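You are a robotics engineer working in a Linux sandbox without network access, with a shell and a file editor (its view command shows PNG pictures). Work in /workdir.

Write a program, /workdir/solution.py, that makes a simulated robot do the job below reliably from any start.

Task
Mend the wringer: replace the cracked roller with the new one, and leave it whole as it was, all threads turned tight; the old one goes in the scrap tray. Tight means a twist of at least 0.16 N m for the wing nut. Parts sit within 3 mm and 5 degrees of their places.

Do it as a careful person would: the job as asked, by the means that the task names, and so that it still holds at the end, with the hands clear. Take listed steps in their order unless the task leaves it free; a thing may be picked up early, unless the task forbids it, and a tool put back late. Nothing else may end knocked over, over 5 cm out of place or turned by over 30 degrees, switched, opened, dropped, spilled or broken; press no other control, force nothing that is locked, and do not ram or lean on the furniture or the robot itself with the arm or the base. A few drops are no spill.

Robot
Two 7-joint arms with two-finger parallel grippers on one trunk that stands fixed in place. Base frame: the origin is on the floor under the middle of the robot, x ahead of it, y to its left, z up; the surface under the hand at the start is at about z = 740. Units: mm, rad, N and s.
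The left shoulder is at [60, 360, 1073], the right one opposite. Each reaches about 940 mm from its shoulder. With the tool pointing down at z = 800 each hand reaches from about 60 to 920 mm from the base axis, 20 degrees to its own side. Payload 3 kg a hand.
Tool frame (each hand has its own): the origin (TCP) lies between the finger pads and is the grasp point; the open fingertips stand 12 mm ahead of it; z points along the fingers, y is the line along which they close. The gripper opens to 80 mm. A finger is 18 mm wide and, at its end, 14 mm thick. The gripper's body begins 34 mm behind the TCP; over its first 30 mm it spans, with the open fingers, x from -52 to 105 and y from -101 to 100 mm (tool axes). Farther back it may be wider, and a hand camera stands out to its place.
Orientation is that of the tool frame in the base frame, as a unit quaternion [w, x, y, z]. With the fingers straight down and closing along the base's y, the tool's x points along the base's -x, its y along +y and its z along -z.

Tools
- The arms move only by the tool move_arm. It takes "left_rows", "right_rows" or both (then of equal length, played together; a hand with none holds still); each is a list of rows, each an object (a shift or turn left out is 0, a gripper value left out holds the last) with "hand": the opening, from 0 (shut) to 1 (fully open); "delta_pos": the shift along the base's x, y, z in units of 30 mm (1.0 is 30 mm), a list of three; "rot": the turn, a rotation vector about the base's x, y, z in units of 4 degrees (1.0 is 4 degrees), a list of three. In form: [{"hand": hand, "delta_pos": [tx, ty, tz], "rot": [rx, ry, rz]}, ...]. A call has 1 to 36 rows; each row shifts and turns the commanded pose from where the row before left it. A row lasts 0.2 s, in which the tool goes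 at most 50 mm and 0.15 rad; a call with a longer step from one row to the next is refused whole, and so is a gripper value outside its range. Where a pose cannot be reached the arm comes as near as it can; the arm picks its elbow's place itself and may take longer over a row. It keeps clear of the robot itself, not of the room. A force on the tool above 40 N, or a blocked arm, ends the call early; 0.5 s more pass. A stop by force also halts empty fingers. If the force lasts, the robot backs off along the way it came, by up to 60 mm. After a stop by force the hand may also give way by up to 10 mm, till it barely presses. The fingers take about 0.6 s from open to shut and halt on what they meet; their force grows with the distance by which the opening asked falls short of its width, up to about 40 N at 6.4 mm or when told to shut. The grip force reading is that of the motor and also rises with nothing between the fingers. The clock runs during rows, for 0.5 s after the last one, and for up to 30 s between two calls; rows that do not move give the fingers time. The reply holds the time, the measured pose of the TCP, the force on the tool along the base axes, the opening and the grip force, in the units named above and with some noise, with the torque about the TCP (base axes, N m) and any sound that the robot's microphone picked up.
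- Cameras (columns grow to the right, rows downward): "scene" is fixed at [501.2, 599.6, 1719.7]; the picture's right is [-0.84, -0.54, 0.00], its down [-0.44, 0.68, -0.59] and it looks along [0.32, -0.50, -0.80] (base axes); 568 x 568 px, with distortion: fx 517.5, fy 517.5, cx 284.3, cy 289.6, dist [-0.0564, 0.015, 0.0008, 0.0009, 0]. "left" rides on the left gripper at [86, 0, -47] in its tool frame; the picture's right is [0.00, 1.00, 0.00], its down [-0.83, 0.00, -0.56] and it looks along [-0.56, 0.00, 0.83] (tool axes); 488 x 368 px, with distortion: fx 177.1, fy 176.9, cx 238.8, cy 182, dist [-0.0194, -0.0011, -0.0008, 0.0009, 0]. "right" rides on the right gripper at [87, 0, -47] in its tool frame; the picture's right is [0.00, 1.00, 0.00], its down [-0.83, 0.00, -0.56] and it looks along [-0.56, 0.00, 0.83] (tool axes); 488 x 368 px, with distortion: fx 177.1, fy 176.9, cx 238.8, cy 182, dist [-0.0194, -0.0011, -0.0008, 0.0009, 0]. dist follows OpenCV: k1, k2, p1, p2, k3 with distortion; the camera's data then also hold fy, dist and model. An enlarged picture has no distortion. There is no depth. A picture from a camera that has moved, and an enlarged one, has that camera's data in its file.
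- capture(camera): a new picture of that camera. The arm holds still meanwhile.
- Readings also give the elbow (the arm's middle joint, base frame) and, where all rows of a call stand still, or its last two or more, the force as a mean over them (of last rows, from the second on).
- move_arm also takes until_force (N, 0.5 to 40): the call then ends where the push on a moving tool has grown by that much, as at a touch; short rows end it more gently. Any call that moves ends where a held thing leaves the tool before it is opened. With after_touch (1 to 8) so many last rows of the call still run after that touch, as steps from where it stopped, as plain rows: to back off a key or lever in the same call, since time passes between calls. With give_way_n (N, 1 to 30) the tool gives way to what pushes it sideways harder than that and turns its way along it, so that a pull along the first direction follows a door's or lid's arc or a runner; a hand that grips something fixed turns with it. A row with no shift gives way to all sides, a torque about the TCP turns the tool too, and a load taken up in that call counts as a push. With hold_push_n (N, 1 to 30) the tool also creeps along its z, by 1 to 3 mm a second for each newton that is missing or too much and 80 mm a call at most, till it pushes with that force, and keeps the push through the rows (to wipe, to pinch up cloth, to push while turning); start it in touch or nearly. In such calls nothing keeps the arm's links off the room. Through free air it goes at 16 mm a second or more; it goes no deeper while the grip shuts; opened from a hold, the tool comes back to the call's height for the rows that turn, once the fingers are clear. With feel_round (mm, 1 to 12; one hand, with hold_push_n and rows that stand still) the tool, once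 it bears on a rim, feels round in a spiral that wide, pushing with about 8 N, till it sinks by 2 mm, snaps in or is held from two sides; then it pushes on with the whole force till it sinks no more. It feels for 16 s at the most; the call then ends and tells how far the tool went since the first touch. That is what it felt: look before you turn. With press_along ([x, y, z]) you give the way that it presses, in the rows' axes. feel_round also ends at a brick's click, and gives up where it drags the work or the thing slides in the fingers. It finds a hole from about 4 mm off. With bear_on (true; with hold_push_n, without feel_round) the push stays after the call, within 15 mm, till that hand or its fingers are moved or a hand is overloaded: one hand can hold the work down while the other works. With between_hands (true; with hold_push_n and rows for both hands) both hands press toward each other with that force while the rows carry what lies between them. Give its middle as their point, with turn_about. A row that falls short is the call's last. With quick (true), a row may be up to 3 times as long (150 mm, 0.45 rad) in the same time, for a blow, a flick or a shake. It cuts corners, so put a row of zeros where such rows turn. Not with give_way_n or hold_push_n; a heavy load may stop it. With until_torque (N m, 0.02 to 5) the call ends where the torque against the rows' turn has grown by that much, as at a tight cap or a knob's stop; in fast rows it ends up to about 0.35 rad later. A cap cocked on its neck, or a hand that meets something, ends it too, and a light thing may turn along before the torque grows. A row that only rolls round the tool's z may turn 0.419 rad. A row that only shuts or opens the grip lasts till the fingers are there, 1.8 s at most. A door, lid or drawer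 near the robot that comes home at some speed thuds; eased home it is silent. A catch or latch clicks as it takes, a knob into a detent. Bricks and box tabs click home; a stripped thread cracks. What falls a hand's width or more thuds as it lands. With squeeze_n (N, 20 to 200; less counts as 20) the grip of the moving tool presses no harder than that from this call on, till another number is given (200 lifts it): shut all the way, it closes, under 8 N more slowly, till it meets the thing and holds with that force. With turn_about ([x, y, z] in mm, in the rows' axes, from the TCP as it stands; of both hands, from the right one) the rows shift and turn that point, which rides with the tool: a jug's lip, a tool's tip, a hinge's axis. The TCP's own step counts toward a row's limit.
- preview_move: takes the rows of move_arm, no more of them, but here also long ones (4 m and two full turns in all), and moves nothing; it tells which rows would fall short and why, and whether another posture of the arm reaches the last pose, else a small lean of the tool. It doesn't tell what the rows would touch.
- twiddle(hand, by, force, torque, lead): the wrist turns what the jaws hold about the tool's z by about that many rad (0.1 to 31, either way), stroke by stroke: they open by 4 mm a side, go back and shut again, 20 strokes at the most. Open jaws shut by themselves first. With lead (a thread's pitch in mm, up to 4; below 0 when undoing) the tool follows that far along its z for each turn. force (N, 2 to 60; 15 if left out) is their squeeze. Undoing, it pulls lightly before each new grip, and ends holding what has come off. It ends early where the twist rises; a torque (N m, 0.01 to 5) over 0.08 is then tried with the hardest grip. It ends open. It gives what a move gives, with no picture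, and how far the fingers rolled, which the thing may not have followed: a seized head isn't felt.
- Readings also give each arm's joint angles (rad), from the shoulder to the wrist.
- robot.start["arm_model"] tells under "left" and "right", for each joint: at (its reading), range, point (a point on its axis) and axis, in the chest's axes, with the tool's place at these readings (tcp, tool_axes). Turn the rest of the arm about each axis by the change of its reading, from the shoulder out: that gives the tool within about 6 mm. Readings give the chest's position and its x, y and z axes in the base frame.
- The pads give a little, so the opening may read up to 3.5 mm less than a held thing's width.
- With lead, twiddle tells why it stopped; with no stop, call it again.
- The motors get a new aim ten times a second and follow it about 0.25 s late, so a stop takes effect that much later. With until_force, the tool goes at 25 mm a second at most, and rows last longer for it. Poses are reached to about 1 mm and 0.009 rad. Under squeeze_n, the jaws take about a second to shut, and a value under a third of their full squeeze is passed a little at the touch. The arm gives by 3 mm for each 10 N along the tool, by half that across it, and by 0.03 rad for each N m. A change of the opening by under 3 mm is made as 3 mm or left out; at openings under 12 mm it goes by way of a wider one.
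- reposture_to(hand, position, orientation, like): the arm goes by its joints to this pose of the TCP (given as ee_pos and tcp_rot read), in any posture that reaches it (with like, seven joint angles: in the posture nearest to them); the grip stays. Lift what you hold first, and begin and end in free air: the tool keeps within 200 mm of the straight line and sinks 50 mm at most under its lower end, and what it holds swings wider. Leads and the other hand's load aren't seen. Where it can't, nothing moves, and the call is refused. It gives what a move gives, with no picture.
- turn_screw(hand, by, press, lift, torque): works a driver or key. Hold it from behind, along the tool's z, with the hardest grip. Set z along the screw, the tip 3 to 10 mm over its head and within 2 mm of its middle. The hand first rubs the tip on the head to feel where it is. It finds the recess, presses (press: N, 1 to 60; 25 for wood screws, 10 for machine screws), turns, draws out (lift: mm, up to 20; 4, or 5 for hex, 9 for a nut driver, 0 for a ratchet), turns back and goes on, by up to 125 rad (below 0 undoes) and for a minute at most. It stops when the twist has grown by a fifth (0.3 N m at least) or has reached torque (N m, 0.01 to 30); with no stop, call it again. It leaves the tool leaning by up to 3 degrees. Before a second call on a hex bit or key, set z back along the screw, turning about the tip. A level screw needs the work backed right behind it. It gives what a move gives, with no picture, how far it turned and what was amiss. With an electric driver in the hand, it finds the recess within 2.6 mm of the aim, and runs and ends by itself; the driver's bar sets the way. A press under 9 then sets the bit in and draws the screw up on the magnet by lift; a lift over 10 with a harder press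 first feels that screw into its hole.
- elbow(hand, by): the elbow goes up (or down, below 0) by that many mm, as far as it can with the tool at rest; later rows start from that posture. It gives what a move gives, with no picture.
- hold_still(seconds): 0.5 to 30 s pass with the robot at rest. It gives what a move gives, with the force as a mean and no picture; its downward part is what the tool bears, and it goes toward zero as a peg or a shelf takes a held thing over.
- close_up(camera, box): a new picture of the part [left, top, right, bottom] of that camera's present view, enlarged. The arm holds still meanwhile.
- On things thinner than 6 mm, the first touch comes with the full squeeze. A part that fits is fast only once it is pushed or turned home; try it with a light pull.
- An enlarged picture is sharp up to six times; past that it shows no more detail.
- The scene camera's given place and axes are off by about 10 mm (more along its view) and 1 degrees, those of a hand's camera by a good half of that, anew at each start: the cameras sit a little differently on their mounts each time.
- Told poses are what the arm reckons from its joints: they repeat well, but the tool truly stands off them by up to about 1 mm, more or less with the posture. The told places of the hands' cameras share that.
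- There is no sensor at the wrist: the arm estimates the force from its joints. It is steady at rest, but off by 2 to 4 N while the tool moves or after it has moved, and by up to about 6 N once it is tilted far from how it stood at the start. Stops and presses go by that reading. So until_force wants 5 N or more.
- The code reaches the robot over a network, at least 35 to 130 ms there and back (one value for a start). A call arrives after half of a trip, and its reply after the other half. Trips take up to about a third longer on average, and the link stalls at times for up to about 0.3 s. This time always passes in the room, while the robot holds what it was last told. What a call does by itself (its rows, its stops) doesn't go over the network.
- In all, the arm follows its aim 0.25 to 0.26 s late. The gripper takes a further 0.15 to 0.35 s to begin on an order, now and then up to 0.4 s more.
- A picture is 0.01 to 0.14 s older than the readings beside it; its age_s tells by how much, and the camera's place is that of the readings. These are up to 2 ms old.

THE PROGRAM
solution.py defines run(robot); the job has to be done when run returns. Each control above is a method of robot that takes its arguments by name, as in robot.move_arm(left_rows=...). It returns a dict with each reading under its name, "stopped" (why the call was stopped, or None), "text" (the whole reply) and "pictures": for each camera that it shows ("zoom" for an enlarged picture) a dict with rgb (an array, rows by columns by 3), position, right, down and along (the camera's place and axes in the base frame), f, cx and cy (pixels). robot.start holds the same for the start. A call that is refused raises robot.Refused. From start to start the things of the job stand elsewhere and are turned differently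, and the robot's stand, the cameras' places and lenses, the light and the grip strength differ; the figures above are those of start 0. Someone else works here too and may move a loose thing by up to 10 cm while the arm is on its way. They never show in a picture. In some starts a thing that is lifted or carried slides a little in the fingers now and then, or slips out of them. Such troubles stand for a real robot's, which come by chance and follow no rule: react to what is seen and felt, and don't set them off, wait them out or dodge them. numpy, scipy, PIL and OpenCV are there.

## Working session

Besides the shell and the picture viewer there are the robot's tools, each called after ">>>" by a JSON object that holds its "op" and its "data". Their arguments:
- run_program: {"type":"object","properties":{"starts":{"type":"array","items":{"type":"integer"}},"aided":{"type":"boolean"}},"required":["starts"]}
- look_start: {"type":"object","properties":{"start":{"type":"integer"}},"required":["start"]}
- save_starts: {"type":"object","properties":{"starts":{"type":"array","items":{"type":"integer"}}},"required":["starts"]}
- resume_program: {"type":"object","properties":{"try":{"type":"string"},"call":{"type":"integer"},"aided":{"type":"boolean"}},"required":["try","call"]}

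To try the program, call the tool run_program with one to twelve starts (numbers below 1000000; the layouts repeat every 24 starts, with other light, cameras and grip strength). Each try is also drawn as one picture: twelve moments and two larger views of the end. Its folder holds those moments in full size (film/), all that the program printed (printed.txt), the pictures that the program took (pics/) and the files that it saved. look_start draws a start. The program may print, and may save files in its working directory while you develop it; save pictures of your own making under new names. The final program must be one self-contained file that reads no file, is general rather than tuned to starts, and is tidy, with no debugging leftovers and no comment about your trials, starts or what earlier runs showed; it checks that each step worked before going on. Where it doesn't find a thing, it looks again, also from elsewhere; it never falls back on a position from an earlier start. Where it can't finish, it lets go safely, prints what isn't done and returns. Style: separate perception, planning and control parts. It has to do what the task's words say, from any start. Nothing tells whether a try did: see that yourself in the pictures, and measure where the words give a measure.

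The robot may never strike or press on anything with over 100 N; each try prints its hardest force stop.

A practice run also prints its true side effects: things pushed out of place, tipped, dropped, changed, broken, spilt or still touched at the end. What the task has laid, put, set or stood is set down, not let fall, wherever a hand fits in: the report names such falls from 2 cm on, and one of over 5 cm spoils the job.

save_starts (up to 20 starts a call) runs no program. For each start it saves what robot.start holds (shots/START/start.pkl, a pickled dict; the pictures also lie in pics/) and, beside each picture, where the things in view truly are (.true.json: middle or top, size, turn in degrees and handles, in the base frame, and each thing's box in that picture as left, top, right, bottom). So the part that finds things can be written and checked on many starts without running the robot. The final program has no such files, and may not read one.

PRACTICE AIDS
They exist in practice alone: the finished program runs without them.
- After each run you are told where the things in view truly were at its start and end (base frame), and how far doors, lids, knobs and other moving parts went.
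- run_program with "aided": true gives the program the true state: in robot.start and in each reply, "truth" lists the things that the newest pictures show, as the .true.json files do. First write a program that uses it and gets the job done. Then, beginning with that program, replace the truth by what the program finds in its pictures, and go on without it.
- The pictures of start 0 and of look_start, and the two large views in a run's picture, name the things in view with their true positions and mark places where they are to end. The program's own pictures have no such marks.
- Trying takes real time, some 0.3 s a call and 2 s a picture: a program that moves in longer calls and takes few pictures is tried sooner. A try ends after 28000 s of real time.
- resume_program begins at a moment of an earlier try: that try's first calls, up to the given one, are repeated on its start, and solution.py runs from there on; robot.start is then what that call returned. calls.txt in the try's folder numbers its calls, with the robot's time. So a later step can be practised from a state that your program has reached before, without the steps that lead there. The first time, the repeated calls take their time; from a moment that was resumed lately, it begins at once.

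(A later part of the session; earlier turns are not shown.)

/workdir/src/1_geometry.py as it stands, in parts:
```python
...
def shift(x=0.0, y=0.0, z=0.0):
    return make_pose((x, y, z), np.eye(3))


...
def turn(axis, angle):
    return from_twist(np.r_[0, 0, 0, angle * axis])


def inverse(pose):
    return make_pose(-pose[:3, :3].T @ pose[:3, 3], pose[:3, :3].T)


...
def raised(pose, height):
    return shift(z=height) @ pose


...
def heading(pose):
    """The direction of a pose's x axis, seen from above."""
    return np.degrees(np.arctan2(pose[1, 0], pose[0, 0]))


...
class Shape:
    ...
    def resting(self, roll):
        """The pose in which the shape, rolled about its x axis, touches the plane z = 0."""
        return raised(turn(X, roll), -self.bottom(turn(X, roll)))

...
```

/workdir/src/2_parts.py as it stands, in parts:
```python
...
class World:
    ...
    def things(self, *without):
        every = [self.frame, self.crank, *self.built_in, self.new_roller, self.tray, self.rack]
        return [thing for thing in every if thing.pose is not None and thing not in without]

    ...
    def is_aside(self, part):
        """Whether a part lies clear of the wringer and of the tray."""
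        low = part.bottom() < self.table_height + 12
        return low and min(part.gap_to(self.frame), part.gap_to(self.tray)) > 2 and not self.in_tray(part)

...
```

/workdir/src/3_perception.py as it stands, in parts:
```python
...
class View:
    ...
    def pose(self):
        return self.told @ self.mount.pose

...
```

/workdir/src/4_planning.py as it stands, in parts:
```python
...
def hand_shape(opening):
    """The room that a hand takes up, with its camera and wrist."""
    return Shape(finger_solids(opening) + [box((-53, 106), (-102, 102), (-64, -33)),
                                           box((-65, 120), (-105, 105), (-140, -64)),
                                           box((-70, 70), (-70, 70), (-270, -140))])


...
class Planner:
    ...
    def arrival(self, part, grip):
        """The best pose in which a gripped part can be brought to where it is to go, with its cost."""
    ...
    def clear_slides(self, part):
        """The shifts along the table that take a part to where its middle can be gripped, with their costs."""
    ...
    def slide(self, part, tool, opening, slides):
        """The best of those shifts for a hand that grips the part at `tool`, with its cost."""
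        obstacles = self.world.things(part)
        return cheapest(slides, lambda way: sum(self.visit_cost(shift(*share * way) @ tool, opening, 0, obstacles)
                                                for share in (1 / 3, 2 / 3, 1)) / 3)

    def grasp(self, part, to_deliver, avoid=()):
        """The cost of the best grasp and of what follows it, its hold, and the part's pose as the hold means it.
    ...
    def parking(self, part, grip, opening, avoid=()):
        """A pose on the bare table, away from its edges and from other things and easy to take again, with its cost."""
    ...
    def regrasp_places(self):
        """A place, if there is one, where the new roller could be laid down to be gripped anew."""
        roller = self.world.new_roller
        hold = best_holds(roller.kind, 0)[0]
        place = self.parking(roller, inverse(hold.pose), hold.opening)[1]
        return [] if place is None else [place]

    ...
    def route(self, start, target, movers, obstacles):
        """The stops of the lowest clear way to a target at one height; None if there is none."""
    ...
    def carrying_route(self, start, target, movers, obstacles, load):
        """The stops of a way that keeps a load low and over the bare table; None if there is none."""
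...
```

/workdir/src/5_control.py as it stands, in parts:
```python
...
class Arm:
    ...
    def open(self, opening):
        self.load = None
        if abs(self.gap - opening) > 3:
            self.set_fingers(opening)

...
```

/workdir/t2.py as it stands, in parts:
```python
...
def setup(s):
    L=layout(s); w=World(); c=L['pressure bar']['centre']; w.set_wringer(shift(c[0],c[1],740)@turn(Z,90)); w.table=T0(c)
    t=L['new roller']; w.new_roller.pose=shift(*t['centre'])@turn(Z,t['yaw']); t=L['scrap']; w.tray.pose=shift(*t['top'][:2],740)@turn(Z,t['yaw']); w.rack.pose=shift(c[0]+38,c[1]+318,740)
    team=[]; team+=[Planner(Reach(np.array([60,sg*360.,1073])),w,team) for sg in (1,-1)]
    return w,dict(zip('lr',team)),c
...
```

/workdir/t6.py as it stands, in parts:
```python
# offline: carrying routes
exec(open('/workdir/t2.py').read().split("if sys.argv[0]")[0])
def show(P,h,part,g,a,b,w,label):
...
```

>>> {"op": "run_program", "data": {"starts": [74,76,82,83,85,87,88,90,91,92,94,95]}}

```text
start 74: the program ran to its end; ended at 1041 s after 607 calls; force stops 0; side effects: none; picture: runs/031_start74/film.png
truly, at the start (base frame, mm): new roller middle [576.0, 403.0, 762.0], turned -85.0 degrees; bearing yoke middle [770.0, 50.0, 875.0], turned -90.0 degrees; pressure bar middle [770.0, 50.0, 906.0], turned -90.0 degrees; wing nut middle [770.0, 184.0, 926.0], turned -90.0 degrees; wing nut middle [770.0, -84.0, 926.0], turned -90.0 degrees; cracked roller middle [770.0, 50.0, 844.0], turned -90.0 degrees; scrap top [773.0, -282.0, 744.0], turned 5.0 degrees; scrap tray middle [773.0, -282.0, 752.0], turned 5.0 degrees
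truly, at the end (base frame, mm): new roller middle [771.0, 49.0, 844.0], turned -90.0 degrees; bearing yoke middle [770.0, 50.0, 875.0], turned -90.0 degrees; pressure bar middle [769.0, 50.0, 906.0], turned -90.0 degrees; wing nut middle [770.0, 184.0, 926.0], turned 37.0 degrees; wing nut middle [770.0, -84.0, 926.0], turned 12.0 degrees; cracked roller middle [773.0, -281.0, 766.0], turned -175.0 degrees; scrap top [773.0, -282.0, 744.0], turned 5.0 degrees; scrap tray middle [773.0, -282.0, 752.0], turned 5.0 degrees
truly, parts that move: wringer crank turns from 0 (shut) to 360 (open) degrees: 0 at the start, 0 to 0.3 on the way, 0.3 at the end
Setback (take off the right wing nut): the right wing nut slipped out of the fingers.
Setback (tighten the right wing nut): the right wing nut is not tight yet.
The wringer is mended.

start 76: the program ran to its end; ended at 1018 s after 558 calls; force stops 0; side effects: none; picture: runs/031_start76/film.png
truly, at the start (base frame, mm): new roller middle [848.0, 334.0, 770.0], turned -13.0 degrees; bearing yoke middle [770.0, 0.0, 875.0], turned -90.0 degrees; pressure bar middle [770.0, 0.0, 906.0], turned -90.0 degrees; wing nut middle [770.0, 134.0, 926.0], turned -90.0 degrees; wing nut middle [770.0, -134.0, 926.0], turned -90.0 degrees; cracked roller middle [770.0, 0.0, 844.0], turned -90.0 degrees; scrap top [894.0, -289.0, 744.0], turned 2.0 degrees
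truly, at the end (base frame, mm): new roller middle [771.0, -1.0, 844.0], turned 90.0 degrees; bearing yoke middle [770.0, 0.0, 875.0], turned -90.0 degrees; pressure bar middle [769.0, 1.0, 906.0], turned -90.0 degrees; wing nut middle [770.0, 134.0, 926.0], turned 35.0 degrees; wing nut middle [770.0, -134.0, 926.0], turned 160.0 degrees; cracked roller middle [882.0, -290.0, 766.0], turned 2.0 degrees; scrap top [894.0, -289.0, 744.0], turned 2.0 degrees
truly, parts that move: wringer crank turns from 0 (shut) to 360 (open) degrees: 0 at the start, 0 to 0.4 on the way, 0.4 at the end
The wringer is mended.

start 82: the program ran to its end; ended at 1060 s after 564 calls; force stops 0; side effects: none; picture: runs/031_start82/film.png
truly, at the start (base frame, mm): new roller middle [696.0, 404.0, 762.0], turned 78.0 degrees; bearing yoke middle [770.0, 50.0, 875.0], turned -90.0 degrees; pressure bar middle [770.0, 50.0, 906.0], turned -90.0 degrees; wing nut middle [770.0, 184.0, 926.0], turned -90.0 degrees; wing nut middle [770.0, -84.0, 926.0], turned -90.0 degrees; cracked roller middle [770.0, 50.0, 844.0], turned -90.0 degrees; scrap top [820.0, -282.0, 744.0], turned -25.0 degrees; wringer crank middle [770.0, 32.0, 797.0], turned to 0.0 degrees (shut 0.0, open 360.0)
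truly, at the end (base frame, mm): new roller middle [769.0, 49.0, 844.0], turned 90.0 degrees; bearing yoke middle [770.0, 50.0, 875.0], turned -90.0 degrees; pressure bar middle [771.0, 49.0, 906.0], turned -90.0 degrees; wing nut middle [770.0, 184.0, 926.0], turned 38.0 degrees; wing nut middle [770.0, -84.0, 926.0], turned -41.0 degrees; cracked roller middle [820.0, -283.0, 766.0], turned -25.0 degrees; scrap top [820.0, -282.0, 744.0], turned -25.0 degrees; scrap tray middle [820.0, -282.0, 752.0], turned -25.0 degrees
truly, parts that move: wringer crank turns from 0 (shut) to 360 (open) degrees: 0 at the start, 0 to 0.1 on the way, 0.1 at the end
Setback (fit the pressure bar): the fingers met something beside the pressure bar.
The wringer is mended.

start 83: the program ran to its end; ended at 607 s after 375 calls; force stops 0; side effects: none; picture: runs/031_start83/film.png
truly, at the start (base frame, mm): new roller middle [627.0, 331.0, 762.0], turned 107.0 degrees; bearing yoke middle [720.0, 0.0, 875.0], turned -90.0 degrees; pressure bar middle [720.0, 0.0, 906.0], turned -90.0 degrees; wing nut middle [720.0, 134.0, 926.0], turned -90.0 degrees; wing nut middle [720.0, -134.0, 926.0], turned -90.0 degrees; cracked roller middle [720.0, 0.0, 844.0], turned -90.0 degrees; scrap top [706.0, -369.0, 744.0], turned -2.0 degrees
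truly, at the end (base frame, mm): new roller middle [639.0, 84.0, 762.0], turned 90.0 degrees; bearing yoke middle [568.0, 4.0, 763.0], turned -90.0 degrees; pressure bar middle [761.0, -548.0, 748.0], turned 180.0 degrees; wing nut middle [783.0, 468.0, 751.0], turned -135.0 degrees; wing nut middle [615.0, -213.0, 751.0], turned 0.0 degrees; cracked roller middle [707.0, -367.0, 766.0], turned 178.0 degrees; scrap top [706.0, -369.0, 744.0], turned -2.0 degrees; scrap tray middle [706.0, -369.0, 752.0], turned -2.0 degrees
truly, parts that move: wringer crank turns from 0 (shut) to 360 (open) degrees: 0 at the start, 0 to 0 on the way, 0 at the end
Setback (fit the new roller): the new roller slipped out of the fingers.
Setback (fit the new roller): no hand can take the new roller as it lies.
Setback (fit the new roller): no hand can take the new roller as it lies.
Setback (fit the new roller): no hand can take the new roller as it lies.
Setback (fit the new roller): no hand can take the new roller as it lies.
Setback (fit the new roller): no hand can take the new roller as it lies.
Setback (fit the new roller): no hand can take the new roller as it lies.
Setback (fit the new roller): no hand can take the new roller as it lies.
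Setback (fit the new roller): no hand can take the new roller as it lies.
Setback (fit the new roller): no hand can take the new roller as it lies.
Stopped: could not fit the new roller. Not done: fit the new roller; fit the bearing yoke; fit the pressure bar; screw on the left wing nut; screw on the right wing nut; tighten the left wing nut; tig

start 85: the program ran to its end; ended at 1028 s after 555 calls; force stops 0; side effects: none; picture: runs/031_start85/film.png
truly, at the start (base frame, mm): new roller middle [639.0, 444.0, 767.0], turned 134.0 degrees; bearing yoke middle [720.0, 100.0, 875.0], turned -90.0 degrees; pressure bar middle [720.0, 100.0, 906.0], turned -90.0 degrees; wing nut middle [720.0, 234.0, 926.0], turned -90.0 degrees; wing nut middle [720.0, -34.0, 926.0], turned -90.0 degrees; cracked roller middle [720.0, 100.0, 844.0], turned -90.0 degrees; scrap top [736.0, -223.0, 744.0], turned -14.0 degrees; wringer crank middle [720.0, 82.0, 797.0], turned to 0.0 degrees (shut 0.0, open 360.0)
truly, at the end (base frame, mm): new roller middle [721.0, 99.0, 844.0], turned 90.0 degrees; bearing yoke middle [720.0, 99.0, 875.0], turned -90.0 degrees; pressure bar middle [720.0, 99.0, 906.0], turned -90.0 degrees; wing nut middle [720.0, -34.0, 926.0], turned -22.0 degrees; cracked roller middle [735.0, -224.0, 766.0], turned 166.0 degrees; scrap top [736.0, -223.0, 744.0], turned -14.0 degrees; scrap tray middle [736.0, -223.0, 752.0], turned -14.0 degrees
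truly, parts that move: wringer crank turns from 0 (shut) to 360 (open) degrees: 0 at the start, 0 to 0.6 on the way, 0.6 at the end
The wringer is mended.

start 87: the program ran to its end; ended at 1024 s after 580 calls; force stops 0; side effects: none; picture: runs/031_start87/film.png
truly, at the start (base frame, mm): new roller middle [629.0, 483.0, 762.0], turned 73.0 degrees; bearing yoke middle [720.0, 50.0, 875.0], turned -90.0 degrees; pressure bar middle [720.0, 50.0, 906.0], turned -90.0 degrees; wing nut middle [720.0, 184.0, 926.0], turned -90.0 degrees; wing nut middle [720.0, -84.0, 926.0], turned -90.0 degrees; cracked roller middle [720.0, 50.0, 844.0], turned -90.0 degrees; scrap top [841.0, -309.0, 744.0], turned -17.0 degrees
truly, at the end (base frame, mm): new roller middle [720.0, 49.0, 844.0], turned 90.0 degrees; bearing yoke middle [720.0, 51.0, 875.0], turned -90.0 degrees; pressure bar middle [720.0, 50.0, 906.0], turned -90.0 degrees; wing nut middle [720.0, 184.0, 926.0], turned 38.0 degrees; wing nut middle [720.0, -84.0, 926.0], turned -15.0 degrees; cracked roller middle [845.0, -302.0, 766.0], turned -18.0 degrees; scrap top [845.0, -303.0, 744.0], turned -17.0 degrees
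truly, parts that move: wringer crank turns from 0 (shut) to 360 (open) degrees: 0 at the start, -0.1 to 0 on the way, -0 at the end
The wringer is mended.

start 88: the program ran to its end; ended at 1022 s after 572 calls; force stops 0; side effects: none; picture: runs/031_start88/film.png
truly, at the start (base frame, mm): new roller middle [725.0, 363.0, 769.0], turned 81.0 degrees; bearing yoke middle [720.0, -50.0, 875.0], turned -90.0 degrees; pressure bar middle [720.0, -50.0, 906.0], turned -90.0 degrees; wing nut middle [720.0, 84.0, 926.0], turned -90.0 degrees; wing nut middle [720.0, -184.0, 926.0], turned -90.0 degrees; cracked roller middle [720.0, -50.0, 844.0], turned -90.0 degrees; scrap top [771.0, -373.0, 744.0], turned 24.0 degrees
truly, at the end (base frame, mm): new roller middle [720.0, -51.0, 844.0], turned 90.0 degrees; bearing yoke middle [720.0, -49.0, 875.0], turned -90.0 degrees; pressure bar middle [721.0, -49.0, 906.0], turned -90.0 degrees; wing nut middle [720.0, 84.0, 926.0], turned 31.0 degrees; wing nut middle [720.0, -184.0, 926.0], turned -22.0 degrees; cracked roller middle [771.0, -374.0, 766.0], turned -156.0 degrees; scrap top [771.0, -373.0, 744.0], turned 24.0 degrees; scrap tray middle [771.0, -373.0, 752.0], turned 24.0 degrees
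truly, parts that move: wringer crank turns from 0 (shut) to 360 (open) degrees: 0 at the start, -0.2 to 0 on the way, -0.1 at the end
Setback (put the cracked roller in the scrap tray): stopped in row 14 (right hand): the held thing left the tool; the commanded pose is now the measured one.
Setback (backing off): the cracked roller slipped out of the fingers.
The wringer is mended.

start 90: the program ran to its end; ended at 995 s after 549 calls; force stops 0; side effects: none; picture: runs/031_start90/film.png
truly, at the start (base frame, mm): new roller middle [574.0, 314.0, 762.0], turned 87.0 degrees; bearing yoke middle [720.0, -50.0, 875.0], turned -90.0 degrees; pressure bar middle [720.0, -50.0, 906.0], turned -90.0 degrees; wing nut middle [720.0, 84.0, 926.0], turned -90.0 degrees; wing nut middle [720.0, -184.0, 926.0], turned -90.0 degrees; cracked roller middle [720.0, -50.0, 844.0], turned -90.0 degrees; scrap top [795.0, -366.0, 744.0], turned -5.0 degrees; wringer crank middle [720.0, -68.0, 797.0], turned to 0.0 degrees (shut 0.0, open 360.0)
truly, at the end (base frame, mm): new roller middle [720.0, -51.0, 844.0], turned 90.0 degrees; bearing yoke middle [720.0, -50.0, 875.0], turned -90.0 degrees; pressure bar middle [719.0, -50.0, 906.0], turned -90.0 degrees; wing nut middle [720.0, 84.0, 926.0], turned 28.0 degrees; wing nut middle [720.0, -184.0, 926.0], turned -23.0 degrees; cracked roller middle [797.0, -369.0, 766.0], turned 174.0 degrees; scrap top [795.0, -366.0, 744.0], turned -5.0 degrees; scrap tray middle [795.0, -366.0, 752.0], turned -5.0 degrees
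truly, parts that move: wringer crank turns from 0 (shut) to 360 (open) degrees: 0 at the start, -0.6 to 0 on the way, -0.5 at the end
The wringer is mended.

start 91: the program ran to its end; ended at 1011 s after 554 calls; force stops 0; side effects: none; picture: runs/031_start91/film.png
truly, at the start (base frame, mm): new roller middle [705.0, 256.0, 768.0], turned 165.0 degrees; bearing yoke middle [770.0, -50.0, 875.0], turned -90.0 degrees; pressure bar middle [770.0, -50.0, 906.0], turned -90.0 degrees; wing nut middle [770.0, 84.0, 926.0], turned -90.0 degrees; wing nut middle [770.0, -184.0, 926.0], turned -90.0 degrees; cracked roller middle [770.0, -50.0, 844.0], turned -90.0 degrees; scrap top [773.0, -372.0, 744.0], turned -11.0 degrees
truly, at the end (base frame, mm): new roller middle [770.0, -51.0, 844.0], turned 90.0 degrees; bearing yoke middle [770.0, -49.0, 874.0], turned -90.0 degrees; pressure bar middle [769.0, -50.0, 905.0], turned -90.0 degrees; wing nut middle [770.0, 84.0, 926.0], turned 24.0 degrees; wing nut middle [770.0, -184.0, 926.0], turned -23.0 degrees; cracked roller middle [774.0, -368.0, 766.0], turned 169.0 degrees; scrap top [773.0, -372.0, 744.0], turned -11.0 degrees; scrap tray middle [773.0, -372.0, 752.0], turned -11.0 degrees
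truly, parts that move: wringer crank turns from 0 (shut) to 360 (open) degrees: 0 at the start, -0.1 to 0 on the way, -0.1 at the end
The wringer is mended.

start 92: the program ran to its end; ended at 998 s after 574 calls; force stops 0; side effects: none; picture: runs/031_start92/film.png
truly, at the start (base frame, mm): new roller middle [636.0, 220.0, 767.0], turned -30.0 degrees; bearing yoke middle [720.0, -100.0, 875.0], turned -90.0 degrees; pressure bar middle [720.0, -100.0, 906.0], turned -90.0 degrees; wing nut middle [720.0, 34.0, 926.0], turned -90.0 degrees; wing nut middle [720.0, -234.0, 926.0], turned -90.0 degrees; cracked roller middle [720.0, -100.0, 844.0], turned -90.0 degrees; scrap top [694.0, -395.0, 744.0], turned -16.0 degrees; wringer crank middle [720.0, -118.0, 797.0], turned to 0.0 degrees (shut 0.0, open 360.0); scrap tray middle [694.0, -395.0, 752.0], turned -16.0 degrees
truly, at the end (base frame, mm): new roller middle [721.0, -101.0, 844.0], turned -90.0 degrees; bearing yoke middle [720.0, -100.0, 875.0], turned -90.0 degrees; pressure bar middle [720.0, -99.0, 906.0], turned -90.0 degrees; wing nut middle [720.0, 34.0, 926.0], turned 26.0 degrees; wing nut middle [720.0, -234.0, 926.0], turned 155.0 degrees; cracked roller middle [695.0, -397.0, 766.0], turned 163.0 degrees; scrap top [694.0, -395.0, 744.0], turned -16.0 degrees; scrap tray middle [694.0, -395.0, 752.0], turned -16.0 degrees; wringer crank middle [720.0, -118.0, 797.0], turned to 0.2 degrees (shut 0.0, open 360.0)
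truly, parts that move: wringer crank turns from 0 (shut) to 360 (open) degrees: 0 at the start, 0 to 0.2 on the way, 0.2 at the end
The wringer is mended.

start 94: the program ran to its end; ended at 1025 s after 604 calls; force stops 0; side effects: none; picture: runs/031_start94/film.png
truly, at the start (base frame, mm): new roller middle [811.0, 281.0, 770.0], turned -166.0 degrees; bearing yoke middle [720.0, -50.0, 875.0], turned -90.0 degrees; pressure bar middle [720.0, -50.0, 906.0], turned -90.0 degrees; wing nut middle [720.0, 84.0, 926.0], turned -90.0 degrees; wing nut middle [720.0, -184.0, 926.0], turned -90.0 degrees; cracked roller middle [720.0, -50.0, 844.0], turned -90.0 degrees; scrap top [712.0, -391.0, 744.0], turned -28.0 degrees
truly, at the end (base frame, mm): new roller middle [719.0, -50.0, 844.0], turned -90.0 degrees; bearing yoke middle [720.0, -50.0, 875.0], turned -90.0 degrees; pressure bar middle [721.0, -50.0, 906.0], turned -90.0 degrees; wing nut middle [720.0, 84.0, 926.0], turned 51.0 degrees; wing nut middle [720.0, -184.0, 926.0], turned -22.0 degrees; cracked roller middle [712.0, -392.0, 766.0], turned 151.0 degrees; scrap top [712.0, -392.0, 744.0], turned -28.0 degrees; scrap tray middle [712.0, -392.0, 752.0], turned -28.0 degrees
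truly, parts that move: wringer crank turns from 0 (shut) to 360 (open) degrees: 0 at the start, -0.3 to 0 on the way, -0.3 at the end
Setback (tighten the right wing nut): the right wing nut is not tight yet.
The wringer is mended.

start 95: the program ran to its end; ended at 1041 s after 575 calls; force stops 0; side effects: none; picture: runs/031_start95/film.png
truly, at the start (base frame, mm): new roller middle [790.0, 278.0, 770.0], turned 0.0 degrees; bearing yoke middle [720.0, -50.0, 875.0], turned -90.0 degrees; pressure bar middle [720.0, -50.0, 906.0], turned -90.0 degrees; wing nut middle [720.0, 84.0, 926.0], turned -90.0 degrees; wing nut middle [720.0, -184.0, 926.0], turned -90.0 degrees; cracked roller middle [720.0, -50.0, 844.0], turned -90.0 degrees; scrap top [788.0, -403.0, 744.0], turned -1.0 degrees
truly, at the end (base frame, mm): new roller middle [720.0, -51.0, 844.0], turned -90.0 degrees; bearing yoke middle [721.0, -49.0, 875.0], turned -90.0 degrees; pressure bar middle [720.0, -49.0, 906.0], turned -90.0 degrees; wing nut middle [720.0, 84.0, 926.0], turned 45.0 degrees; wing nut middle [720.0, -184.0, 926.0], turned -22.0 degrees; cracked roller middle [791.0, -405.0, 766.0], turned 178.0 degrees; scrap top [789.0, -403.0, 744.0], turned -1.0 degrees; scrap tray middle [789.0, -403.0, 752.0], turned -1.0 degrees
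truly, parts that move: wringer crank turns from 0 (shut) to 360 (open) degrees: 0 at the start, -0.8 to 0 on the way, -0.8 at the end
The wringer is mended.
```

```bash
cd /workdir; awk '/^STEP 6/,0' runs/031_start83/log.txt | head -24 | cut -c1-170; echo; grep -B9 -A12 "met something" runs/031_start82/log.txt | cut -c1-170; echo; grep -B12 -A3 "not tight" runs/031_start94/log.txt | cut -c1-150 | head -18
```

```text
STEP 6 fit the new roller call 255 t=438.5
  .256 t443 r n11 [ 560.  -400.2 1090.5] y0.0 F[-0.1 -2.5  0.7] Tz-0.04 g55.3 j7=-0.07 
  .257 t444 l n1 [ 560.2  400.3 1090.4] y0.1 F[-0.1  0.  -0.1] Tz-0.04 g66.1 j7=-0.07 
  .258 t447 l n14 [630.  319.3 834.3] y-73.1 F[-0.1 -0.5  1.3] Tz0.05 g66.1 j7=-1.05 
  fit50 confirm roller q=0.93 [627.4 330.2 762.4|106.9 p0.6 r0.1] from [626.0 330.1 762.5|106.8 p-0.5 r0.0] n2 0.2s
  .260 t449 l n4 [630.7 317.9 796. ] y-73.0 F[ 0.9 -0.1  1. ] Tz-0.07 g66.1 j7=-1.00 
  .261 t451 l n9 [631.2 319.1 763. ] y-73.0 F[ 0.4 -0.4  0.7] Tz0.05 g66.1 j7=-0.98 
  .262 t453 l n1 [630.8 318.8 763. ] y-73.2 F[-1.2 -0.5  1.5] Tz-0.16 g43.4 j7=-0.98 
  .263 t455 l n7 [631.2 318.9 788.2] y-73.0 F[ 0.8  0.  -4.2] Tz0.11 g43.4 j7=-1.00 
  fit51 inspect_grip roller q=1.00 [628.2 331.0 787.3|107.0 p-0.2 r0.1] from [627.8 330.9 787.6|107.1 p0.5 r0.1] n5 0.3s
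  .265 t460 l n27 [635.   45.2 907.5] y-89.9 F[ 0.2  0.5 -0.6] Tz-0.04 g0.0 j7=-0.89 stopped in row 18 (left hand): the held thing left the tool; the commanded pose is no
Setback (fit the new roller): the new roller slipped out of the fingers.
  .266 t461 l n1 [635.   44.9 907.3] y-89.9 F[ 0.3 -0.2  0.1] Tz0.01 g53.9 j7=-0.89 
  .267 t462 l n4 [635.1  45.1 952.7] y-89.9 F[1.3 0.  0.6] Tz0.03 g53.9 j7=-0.91 
  .269 t466 l n16 [572.6  54.7 969.7] y-0.1 F[-0.3 -0.3  0.6] Tz-0.16 g53.9 j7=0.54 
  fit52 sightings roller q=0.95 [639.4 83.8 761.4|89.8 p-0.5 r-0.3] from [639.0 85.1 762.2|93.9 p0.0 r0.0] n1 0.1s
  fit53 sightings roller q=0.54 [638.4 126.3 763.3|89.9 p-0.6 r0.2] from [643.0 125.1 762.2|79.4 p0.0 r0.0] n1 0.1s
  fit54 sightings roller q=0.41 [605.9 -234.7 760.7|179.8 p-3.5 r0.4] from [607.0 -238.9 762.2|173.3 p0.0 r0.0] n1 0.1s
  fit55 sightings roller q=0.20 [701.4 169.5 761.8|20.9 p5.3 r0.3] from [707.0 177.1 762.2|21.7 p0.0 r0.0] n1 0.1s
  fit56 sightings roller q=0.52 [732.8 1.3 846.7|90.2 p0.3 r0.9] from [719.8 -0.3 844.2|89.9 p-0.1 r0.1] n1 0.1s
  fit57 sightings roller q=0.49 [704.7 -3.5 872.7|82.9 p-6.8 r-1.4] from [719.8 -0.3 866.2|89.9 p-10.3 r0.1] n1 0.1s
  fit58 sightings roller q=0.52 [716.7 -0.2 861.2|96.8 p6.4 r-0.8] from [719.8 -0.3 866.2|89.9 p10.2 r0.1] n1 0.1s
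  fit59 sightings roller q=0.50 [694.6 -6.1 882.3|90.9 p-0.1 r3.3] from [719.8 -0.3 888.2|89.9 p-0.1 r0.1] n1 0.1s
  .277 t471 l n13 [610.  159.8 976.9] y-70.0 F[0.4 0.5 1. ] Tz0.08 g53.9 j7=-0.78 

  fit59 sight yoke q=0.96 [771.2 50.4 876.0|90.1 p-0.1 r0.6] from [770.6 50.2 876.2|90.1 p0.1 r-0.2] n1 0.2s
   done [771.2 50.4 876.0|90.1 p-0.1 r0.6] truth []
STEP 8 fit the pressure bar call 314 t=563.8
  .315 t570 r n17 [ 560.3 -400.3 1090.2] y-0.1 F[0.2 0.2 0.8] Tz-0.12 g56.4 j7=-0.08 
  .316 t571 l n1 [769.7  48.  960.2] y-90.0 F[ 0.4 -0.1  0.4] Tz-0.08 g56.1 j7=-1.07 
  .317 t574 l n9 [616.1 -42.8 823.9] y-89.5 F[0.5 1.  1.9] Tz-0.19 g56.1 j7=-0.78 
  fit60 confirm bar q=0.98 [616.9 -42.2 749.5|90.4 p0.6 r0.0] from [616.6 -42.4 749.3|90.4 p0.4 r0.0] n1 0.1s
  .319 t575 l n4 [617.2 -42.6 786. ] y-89.5 F[0.6 1.3 2.8] Tz-0.22 g56.1 j7=-0.77 
  .320 t577 l n10 [617.7 -43.  768.3] y-89.5 F[0.2 0.4 3.7] Tz0.06 g56.1 j7=-0.77 stopped in row 7 (left hand): the force on the tool changed by as much as was asked; the
Setback (fit the pressure bar): the fingers met something beside the pressure bar.
  .321 t579 l n4 [617.6 -42.4 813.2] y-89.5 F[0.6 2.  0.4] Tz-0.35 g56.1 j7=-0.78 
  .322 t582 l n4 [616.3 -18.5 824.3] y-89.5 F[-0.4 -1.2  0.3] Tz-0.25 g56.1 j7=-0.81 
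  fit61 confirm bar q=0.35 [626.5 -42.4 749.5|89.3 p0.5 r0.0] from [616.9 -42.2 749.5|90.4 p0.6 r0.0] n1 0.1s
  .324 t586 l n16 [ 558.9  399.8 1090.1] y-0.1 F[0.1 1.7 0.5] Tz-0.15 g56.1 j7=-0.07 
  .326 t589 r n12 [554.8 -43.1 981.4] y-0.3 F[ 1.1 -0.7  1.9] Tz-0.09 g56.4 j7=0.64 
  fit62 sightings bar q=0.99 [592.7 1.9 749.2|90.2 p0.7 r-0.8] from [592.9 5.8 748.6|88.0 p0.0 r0.0] n1 0.1s
  fit63 sightings bar q=0.61 [742.6 -31.9 751.4|90.2 p0.2 r-2.4] from [732.9 -22.2 748.6|84.0 p0.0 r0.0] n1 0.1s
  fit64 sightings bar q=0.26 [634.3 -63.3 747.7|119.8 p1.3 r0.2] from [640.9 -62.2 748.6|120.0 p0.0 r0.0] n1 0.2s
  fit65 sightings bar q=0.78 [592.9 -50.1 748.7|90.4 p1.2 r-0.7] from [624.9 -34.2 748.6|116.0 p0.0 r0.0] n1 0.2s
  .333 t594 r n13 [566.6 -71.7 968.1] y69.6 F[1.3 1.2 0.8] Tz-0.15 g56.4 j7=-0.51 
  fit66 <genexpr> bar q=0.95 [592.2 2.2 750.0|89.9 p0.2 r-0.4] from [592.7 1.9 749.2|90.2 p0.7 r-0.8] n1 0.2s
  .335 t599 r n13 [ 559.4 -400.4 1090.2] y-0.0 F[ 1.7 -0.1  0.3] Tz0.01 g56.4 j7=-0.09 

  . still 0.06 -0.15
  .560 t960 r n1 [ 720.3 -184.   931.1] y-17.8 F[ 1.6  1.  -1.6] Tz-0.07 g16.3 j7=0.54 
  . still 0.06 -0.07
  .562 t962 r n1 [ 720.3 -184.   931.2] y-20.0 F[ 1.   1.1 -2.7] Tz-0.18 g16.3 j7=0.57 
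  . still 0.05 -0.22
  .564 t964 r n1 [ 720.3 -184.1  931.2] y-21.8 F[ 0.4  1.5 -3.3] Tz-0.05 g16.1 j7=0.60 
  . still 0.05 -0.07
  .566 t966 r n1 [ 720.4 -184.1  931.2] y-23.8 F[ 0.1  2.3 -3.9] Tz0.02 g16.1 j7=0.63 
  . still 0.06 0.02
  .568 t967 r n1 [ 720.4 -184.1  931.2] y-25.7 F[-0.3  1.4 -3.1] Tz0.01 g16.1 j7=0.66 
  .569 t968 r n1 [ 720.4 -184.1  931.1] y-26.1 F[ 0.   1.8 -2.9] Tz-0.13 g54.0 j7=0.67 
  .570 t970 r n4 [ 720.1 -184.3  986.3] y-26.1 F[-0.3  1.3 -1.9] Tz0.03 g54.0 j7=0.68 
Setback (tighten the right wing nut): the right wing nut is not tight yet.
  .571 t971 r n4 [ 720.  -183.7  984.3] y-29.7 F[ 0.5  1.  -1.5] Tz-0.05 g54.0 j7=0.74 
  .573 t973 r n8 [ 720.4 -183.8  984.5] y150.5 F[ 0.1  1.1 -2.5] Tz0.27 g54.0 j7=-2.24 
  fit76 take_hold nut q=0.91 [719.4 -184.0 924.4|177.0 p0.2 r-0.1] from [719.6 -183.8 924.8|154.2 p0.1 r-0.1] n6 1.3s
```

View /workdir/runs/031_start83/film.png

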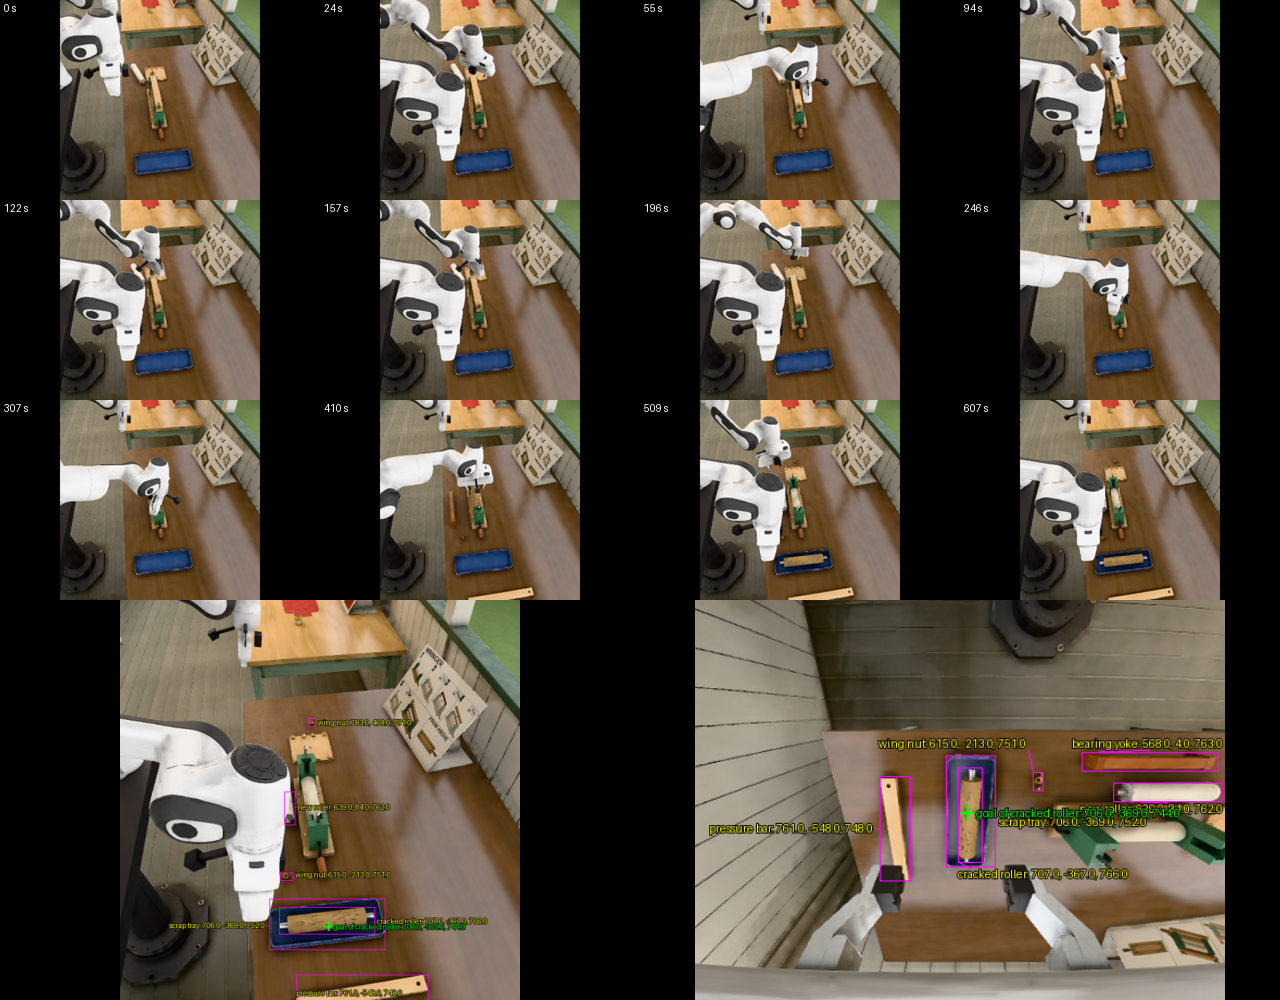

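```bash
cd /workdir; cat t6.py | head -40; cat > t7a.py <<'EOF'
# cache parked poses and carrying paths per layout
exec(open('/workdir/t2.py').read())
def allp(w): return [*w.built_in,w.new_roller,w.tray,w.rack]
out={}
for s in map(int,sys.argv[2:]):
    w,P,c=setup(s); w.kept_free=P['l'].regrasp_places(); events=[]
    def carry(part,deliver):
        for _ in range(4):
            pl={h:P[h].grasp(part,deliver) for h in P}; h=min(pl,key=lambda h:pl[h][0]+0.05*abs(part.pose[1,3]-P[h].reach.shoulder[1])); cost,hold,pose=pl[h]
            g=inverse(hold.pose); before=[t.pose for t in allp(w)]
            if not hold.lifts:
                way=P[h].slide(part,pose@hold.pose,hold.opening,P[h].clear_slides(part))[1]; part.pose=shift(*way)@part.pose; continue
            goal=P[h].arrival(part,g)[1] if deliver and hold.delivers else None
            p=goal if goal is not None else P[h].parking(part,g,hold.opening)[1]
            a=raised(pose@hold.pose,25 if w.is_aside(part) else part.kind.entry+18)
            b=raised(p,30 if goal is None else 40 if part is w.old_roller else part.kind.entry+18)@hold.pose
            movers=[(hand_shape(int(part.kind.width)),np.eye(4)),(part.shape,g)]; trip=(a,b,movers,w.things(part))
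            st=P[h].carrying_route(*trip,part) or P[h].route(*trip)
            path=[t@g for t in P[h].reach.path([a,*st],25,9)]
            events.append(dict(i=allp(w).index(part),deliver=deliver,before=before,path=path))
            if goal is not None: part.pose=goal; return
            part.pose=shift(*p[:2,3],740)@turn(Z,heading(p))@part.shape.resting(0)
            if not deliver: return
    for part in w.built_in[:4]: carry(part,False)
    for part in (w.old_roller,w.new_roller,w.yoke,w.bar,*w.nuts): carry(part,True)
    out[s]=events; pickle.dump(out,open(f'/workdir/v/events{sys.argv[1]}.pkl','wb')); print(s,len(events),flush=True)
EOF
(timeout 570 python3 t7a.py A 0 1 2 3 4 5 6 7 8 9 10 11 > /tmp/a.txt 2>&1 & timeout 570 python3 t7a.py B 12 13 14 15 16 17 18 19 20 21 22 23 > /tmp/b.txt 2>&1; wait); cat /tmp/a.txt /tmp/b.txt | tr '\n' ';'
```

```text
# offline: carrying routes
exec(open('/workdir/t2.py').read().split("if sys.argv[0]")[0])
def show(P,h,part,g,a,b,w,label):
    movers=[(hand_shape(int(part.kind.width)),np.eye(4)),(part.shape,g)]; o='lr'[h=='l']
    obs=[*w.things(part),Thing(hand_shape(54),P[o].reach.home)]; t0=time.time()
    new=P[h].carrying_route(a,b,movers,obs,part); t1=time.time(); old=P[h].route(a,b,movers,obs)
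    hz=[round(P[h].hazard([a,*s],part,g)) if s else None for s in (old,new)]
    rows=[len(P[h].reach.path([a,*s],25,8.01)) if s else None for s in (old,new)]
    print(' ',label,h,hz,rows,'%.1fs'%(t1-t0),np.round(a[:3,3]),np.round(b[:3,3]), ' '.join('%d,%d,%d'%(*s[:2,3],part.shape.bottom(s@g)-740) for s in new[::3]) if new and V else '')
    TOT.append([hz[0] or 0,hz[1] or hz[0] or 0])
V='-v' in sys.argv; TOT=[]
for s in [int(x) for x in sys.argv[1:] if x!='-v']:
    w,P,c=setup(s); w.kept_free=P['l'].regrasp_places(); print(s)
    for part,deliver in [(p,False) for p in w.built_in[:4]]+[(p,True) for p in (w.old_roller,w.new_roller,w.yoke,w.bar,*w.nuts)]:
        for _ in range(4):
            pl={h:P[h].grasp(part,deliver) for h in P if part.kind is not NUT or P[h].serves(part)}; h=min(pl,key=lambda h:pl[h][0]+0.05*abs(part.pose[1,3]-P[h].reach.shoulder[1])); cost,hold,pose=pl[h]
            g=inverse(hold.pose)
            if not hold.lifts:
                way=P[h].slide(part,pose@hold.pose,hold.opening,P[h].clear_slides(part))[1]; part.pose=shift(*way)@part.pose; continue
            a=raised(pose,25 if w.is_aside(part) else part.kind.entry+18)@hold.pose; part.pose=a@g
            goal=P[h].arrival(part,g)[1] if deliver and hold.delivers else None
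            p=goal if goal is not None else P[h].parking(part,g,hold.opening)[1]
            show(P,h,part,g,a,raised(p,30 if goal is None else 40 if part is w.old_roller else part.kind.entry+18)@hold.pose,w,part.name[-8:])
            part.pose=p if goal is not None else shift(*p[:2,3],740)@turn(Z,heading(p))@part.shape.resting(0)
            if goal is not None or not deliver: break
print(np.sum(TOT,0))
0 10;1 10;2 10;3 10;4 10;5 10;6 10;7 10;8 10;9 10;10 10;11 10;12 10;13 10;14 10;15 10;16 10;17 11;18 10;19 10;20 10;21 10;22 10;23 10;
```

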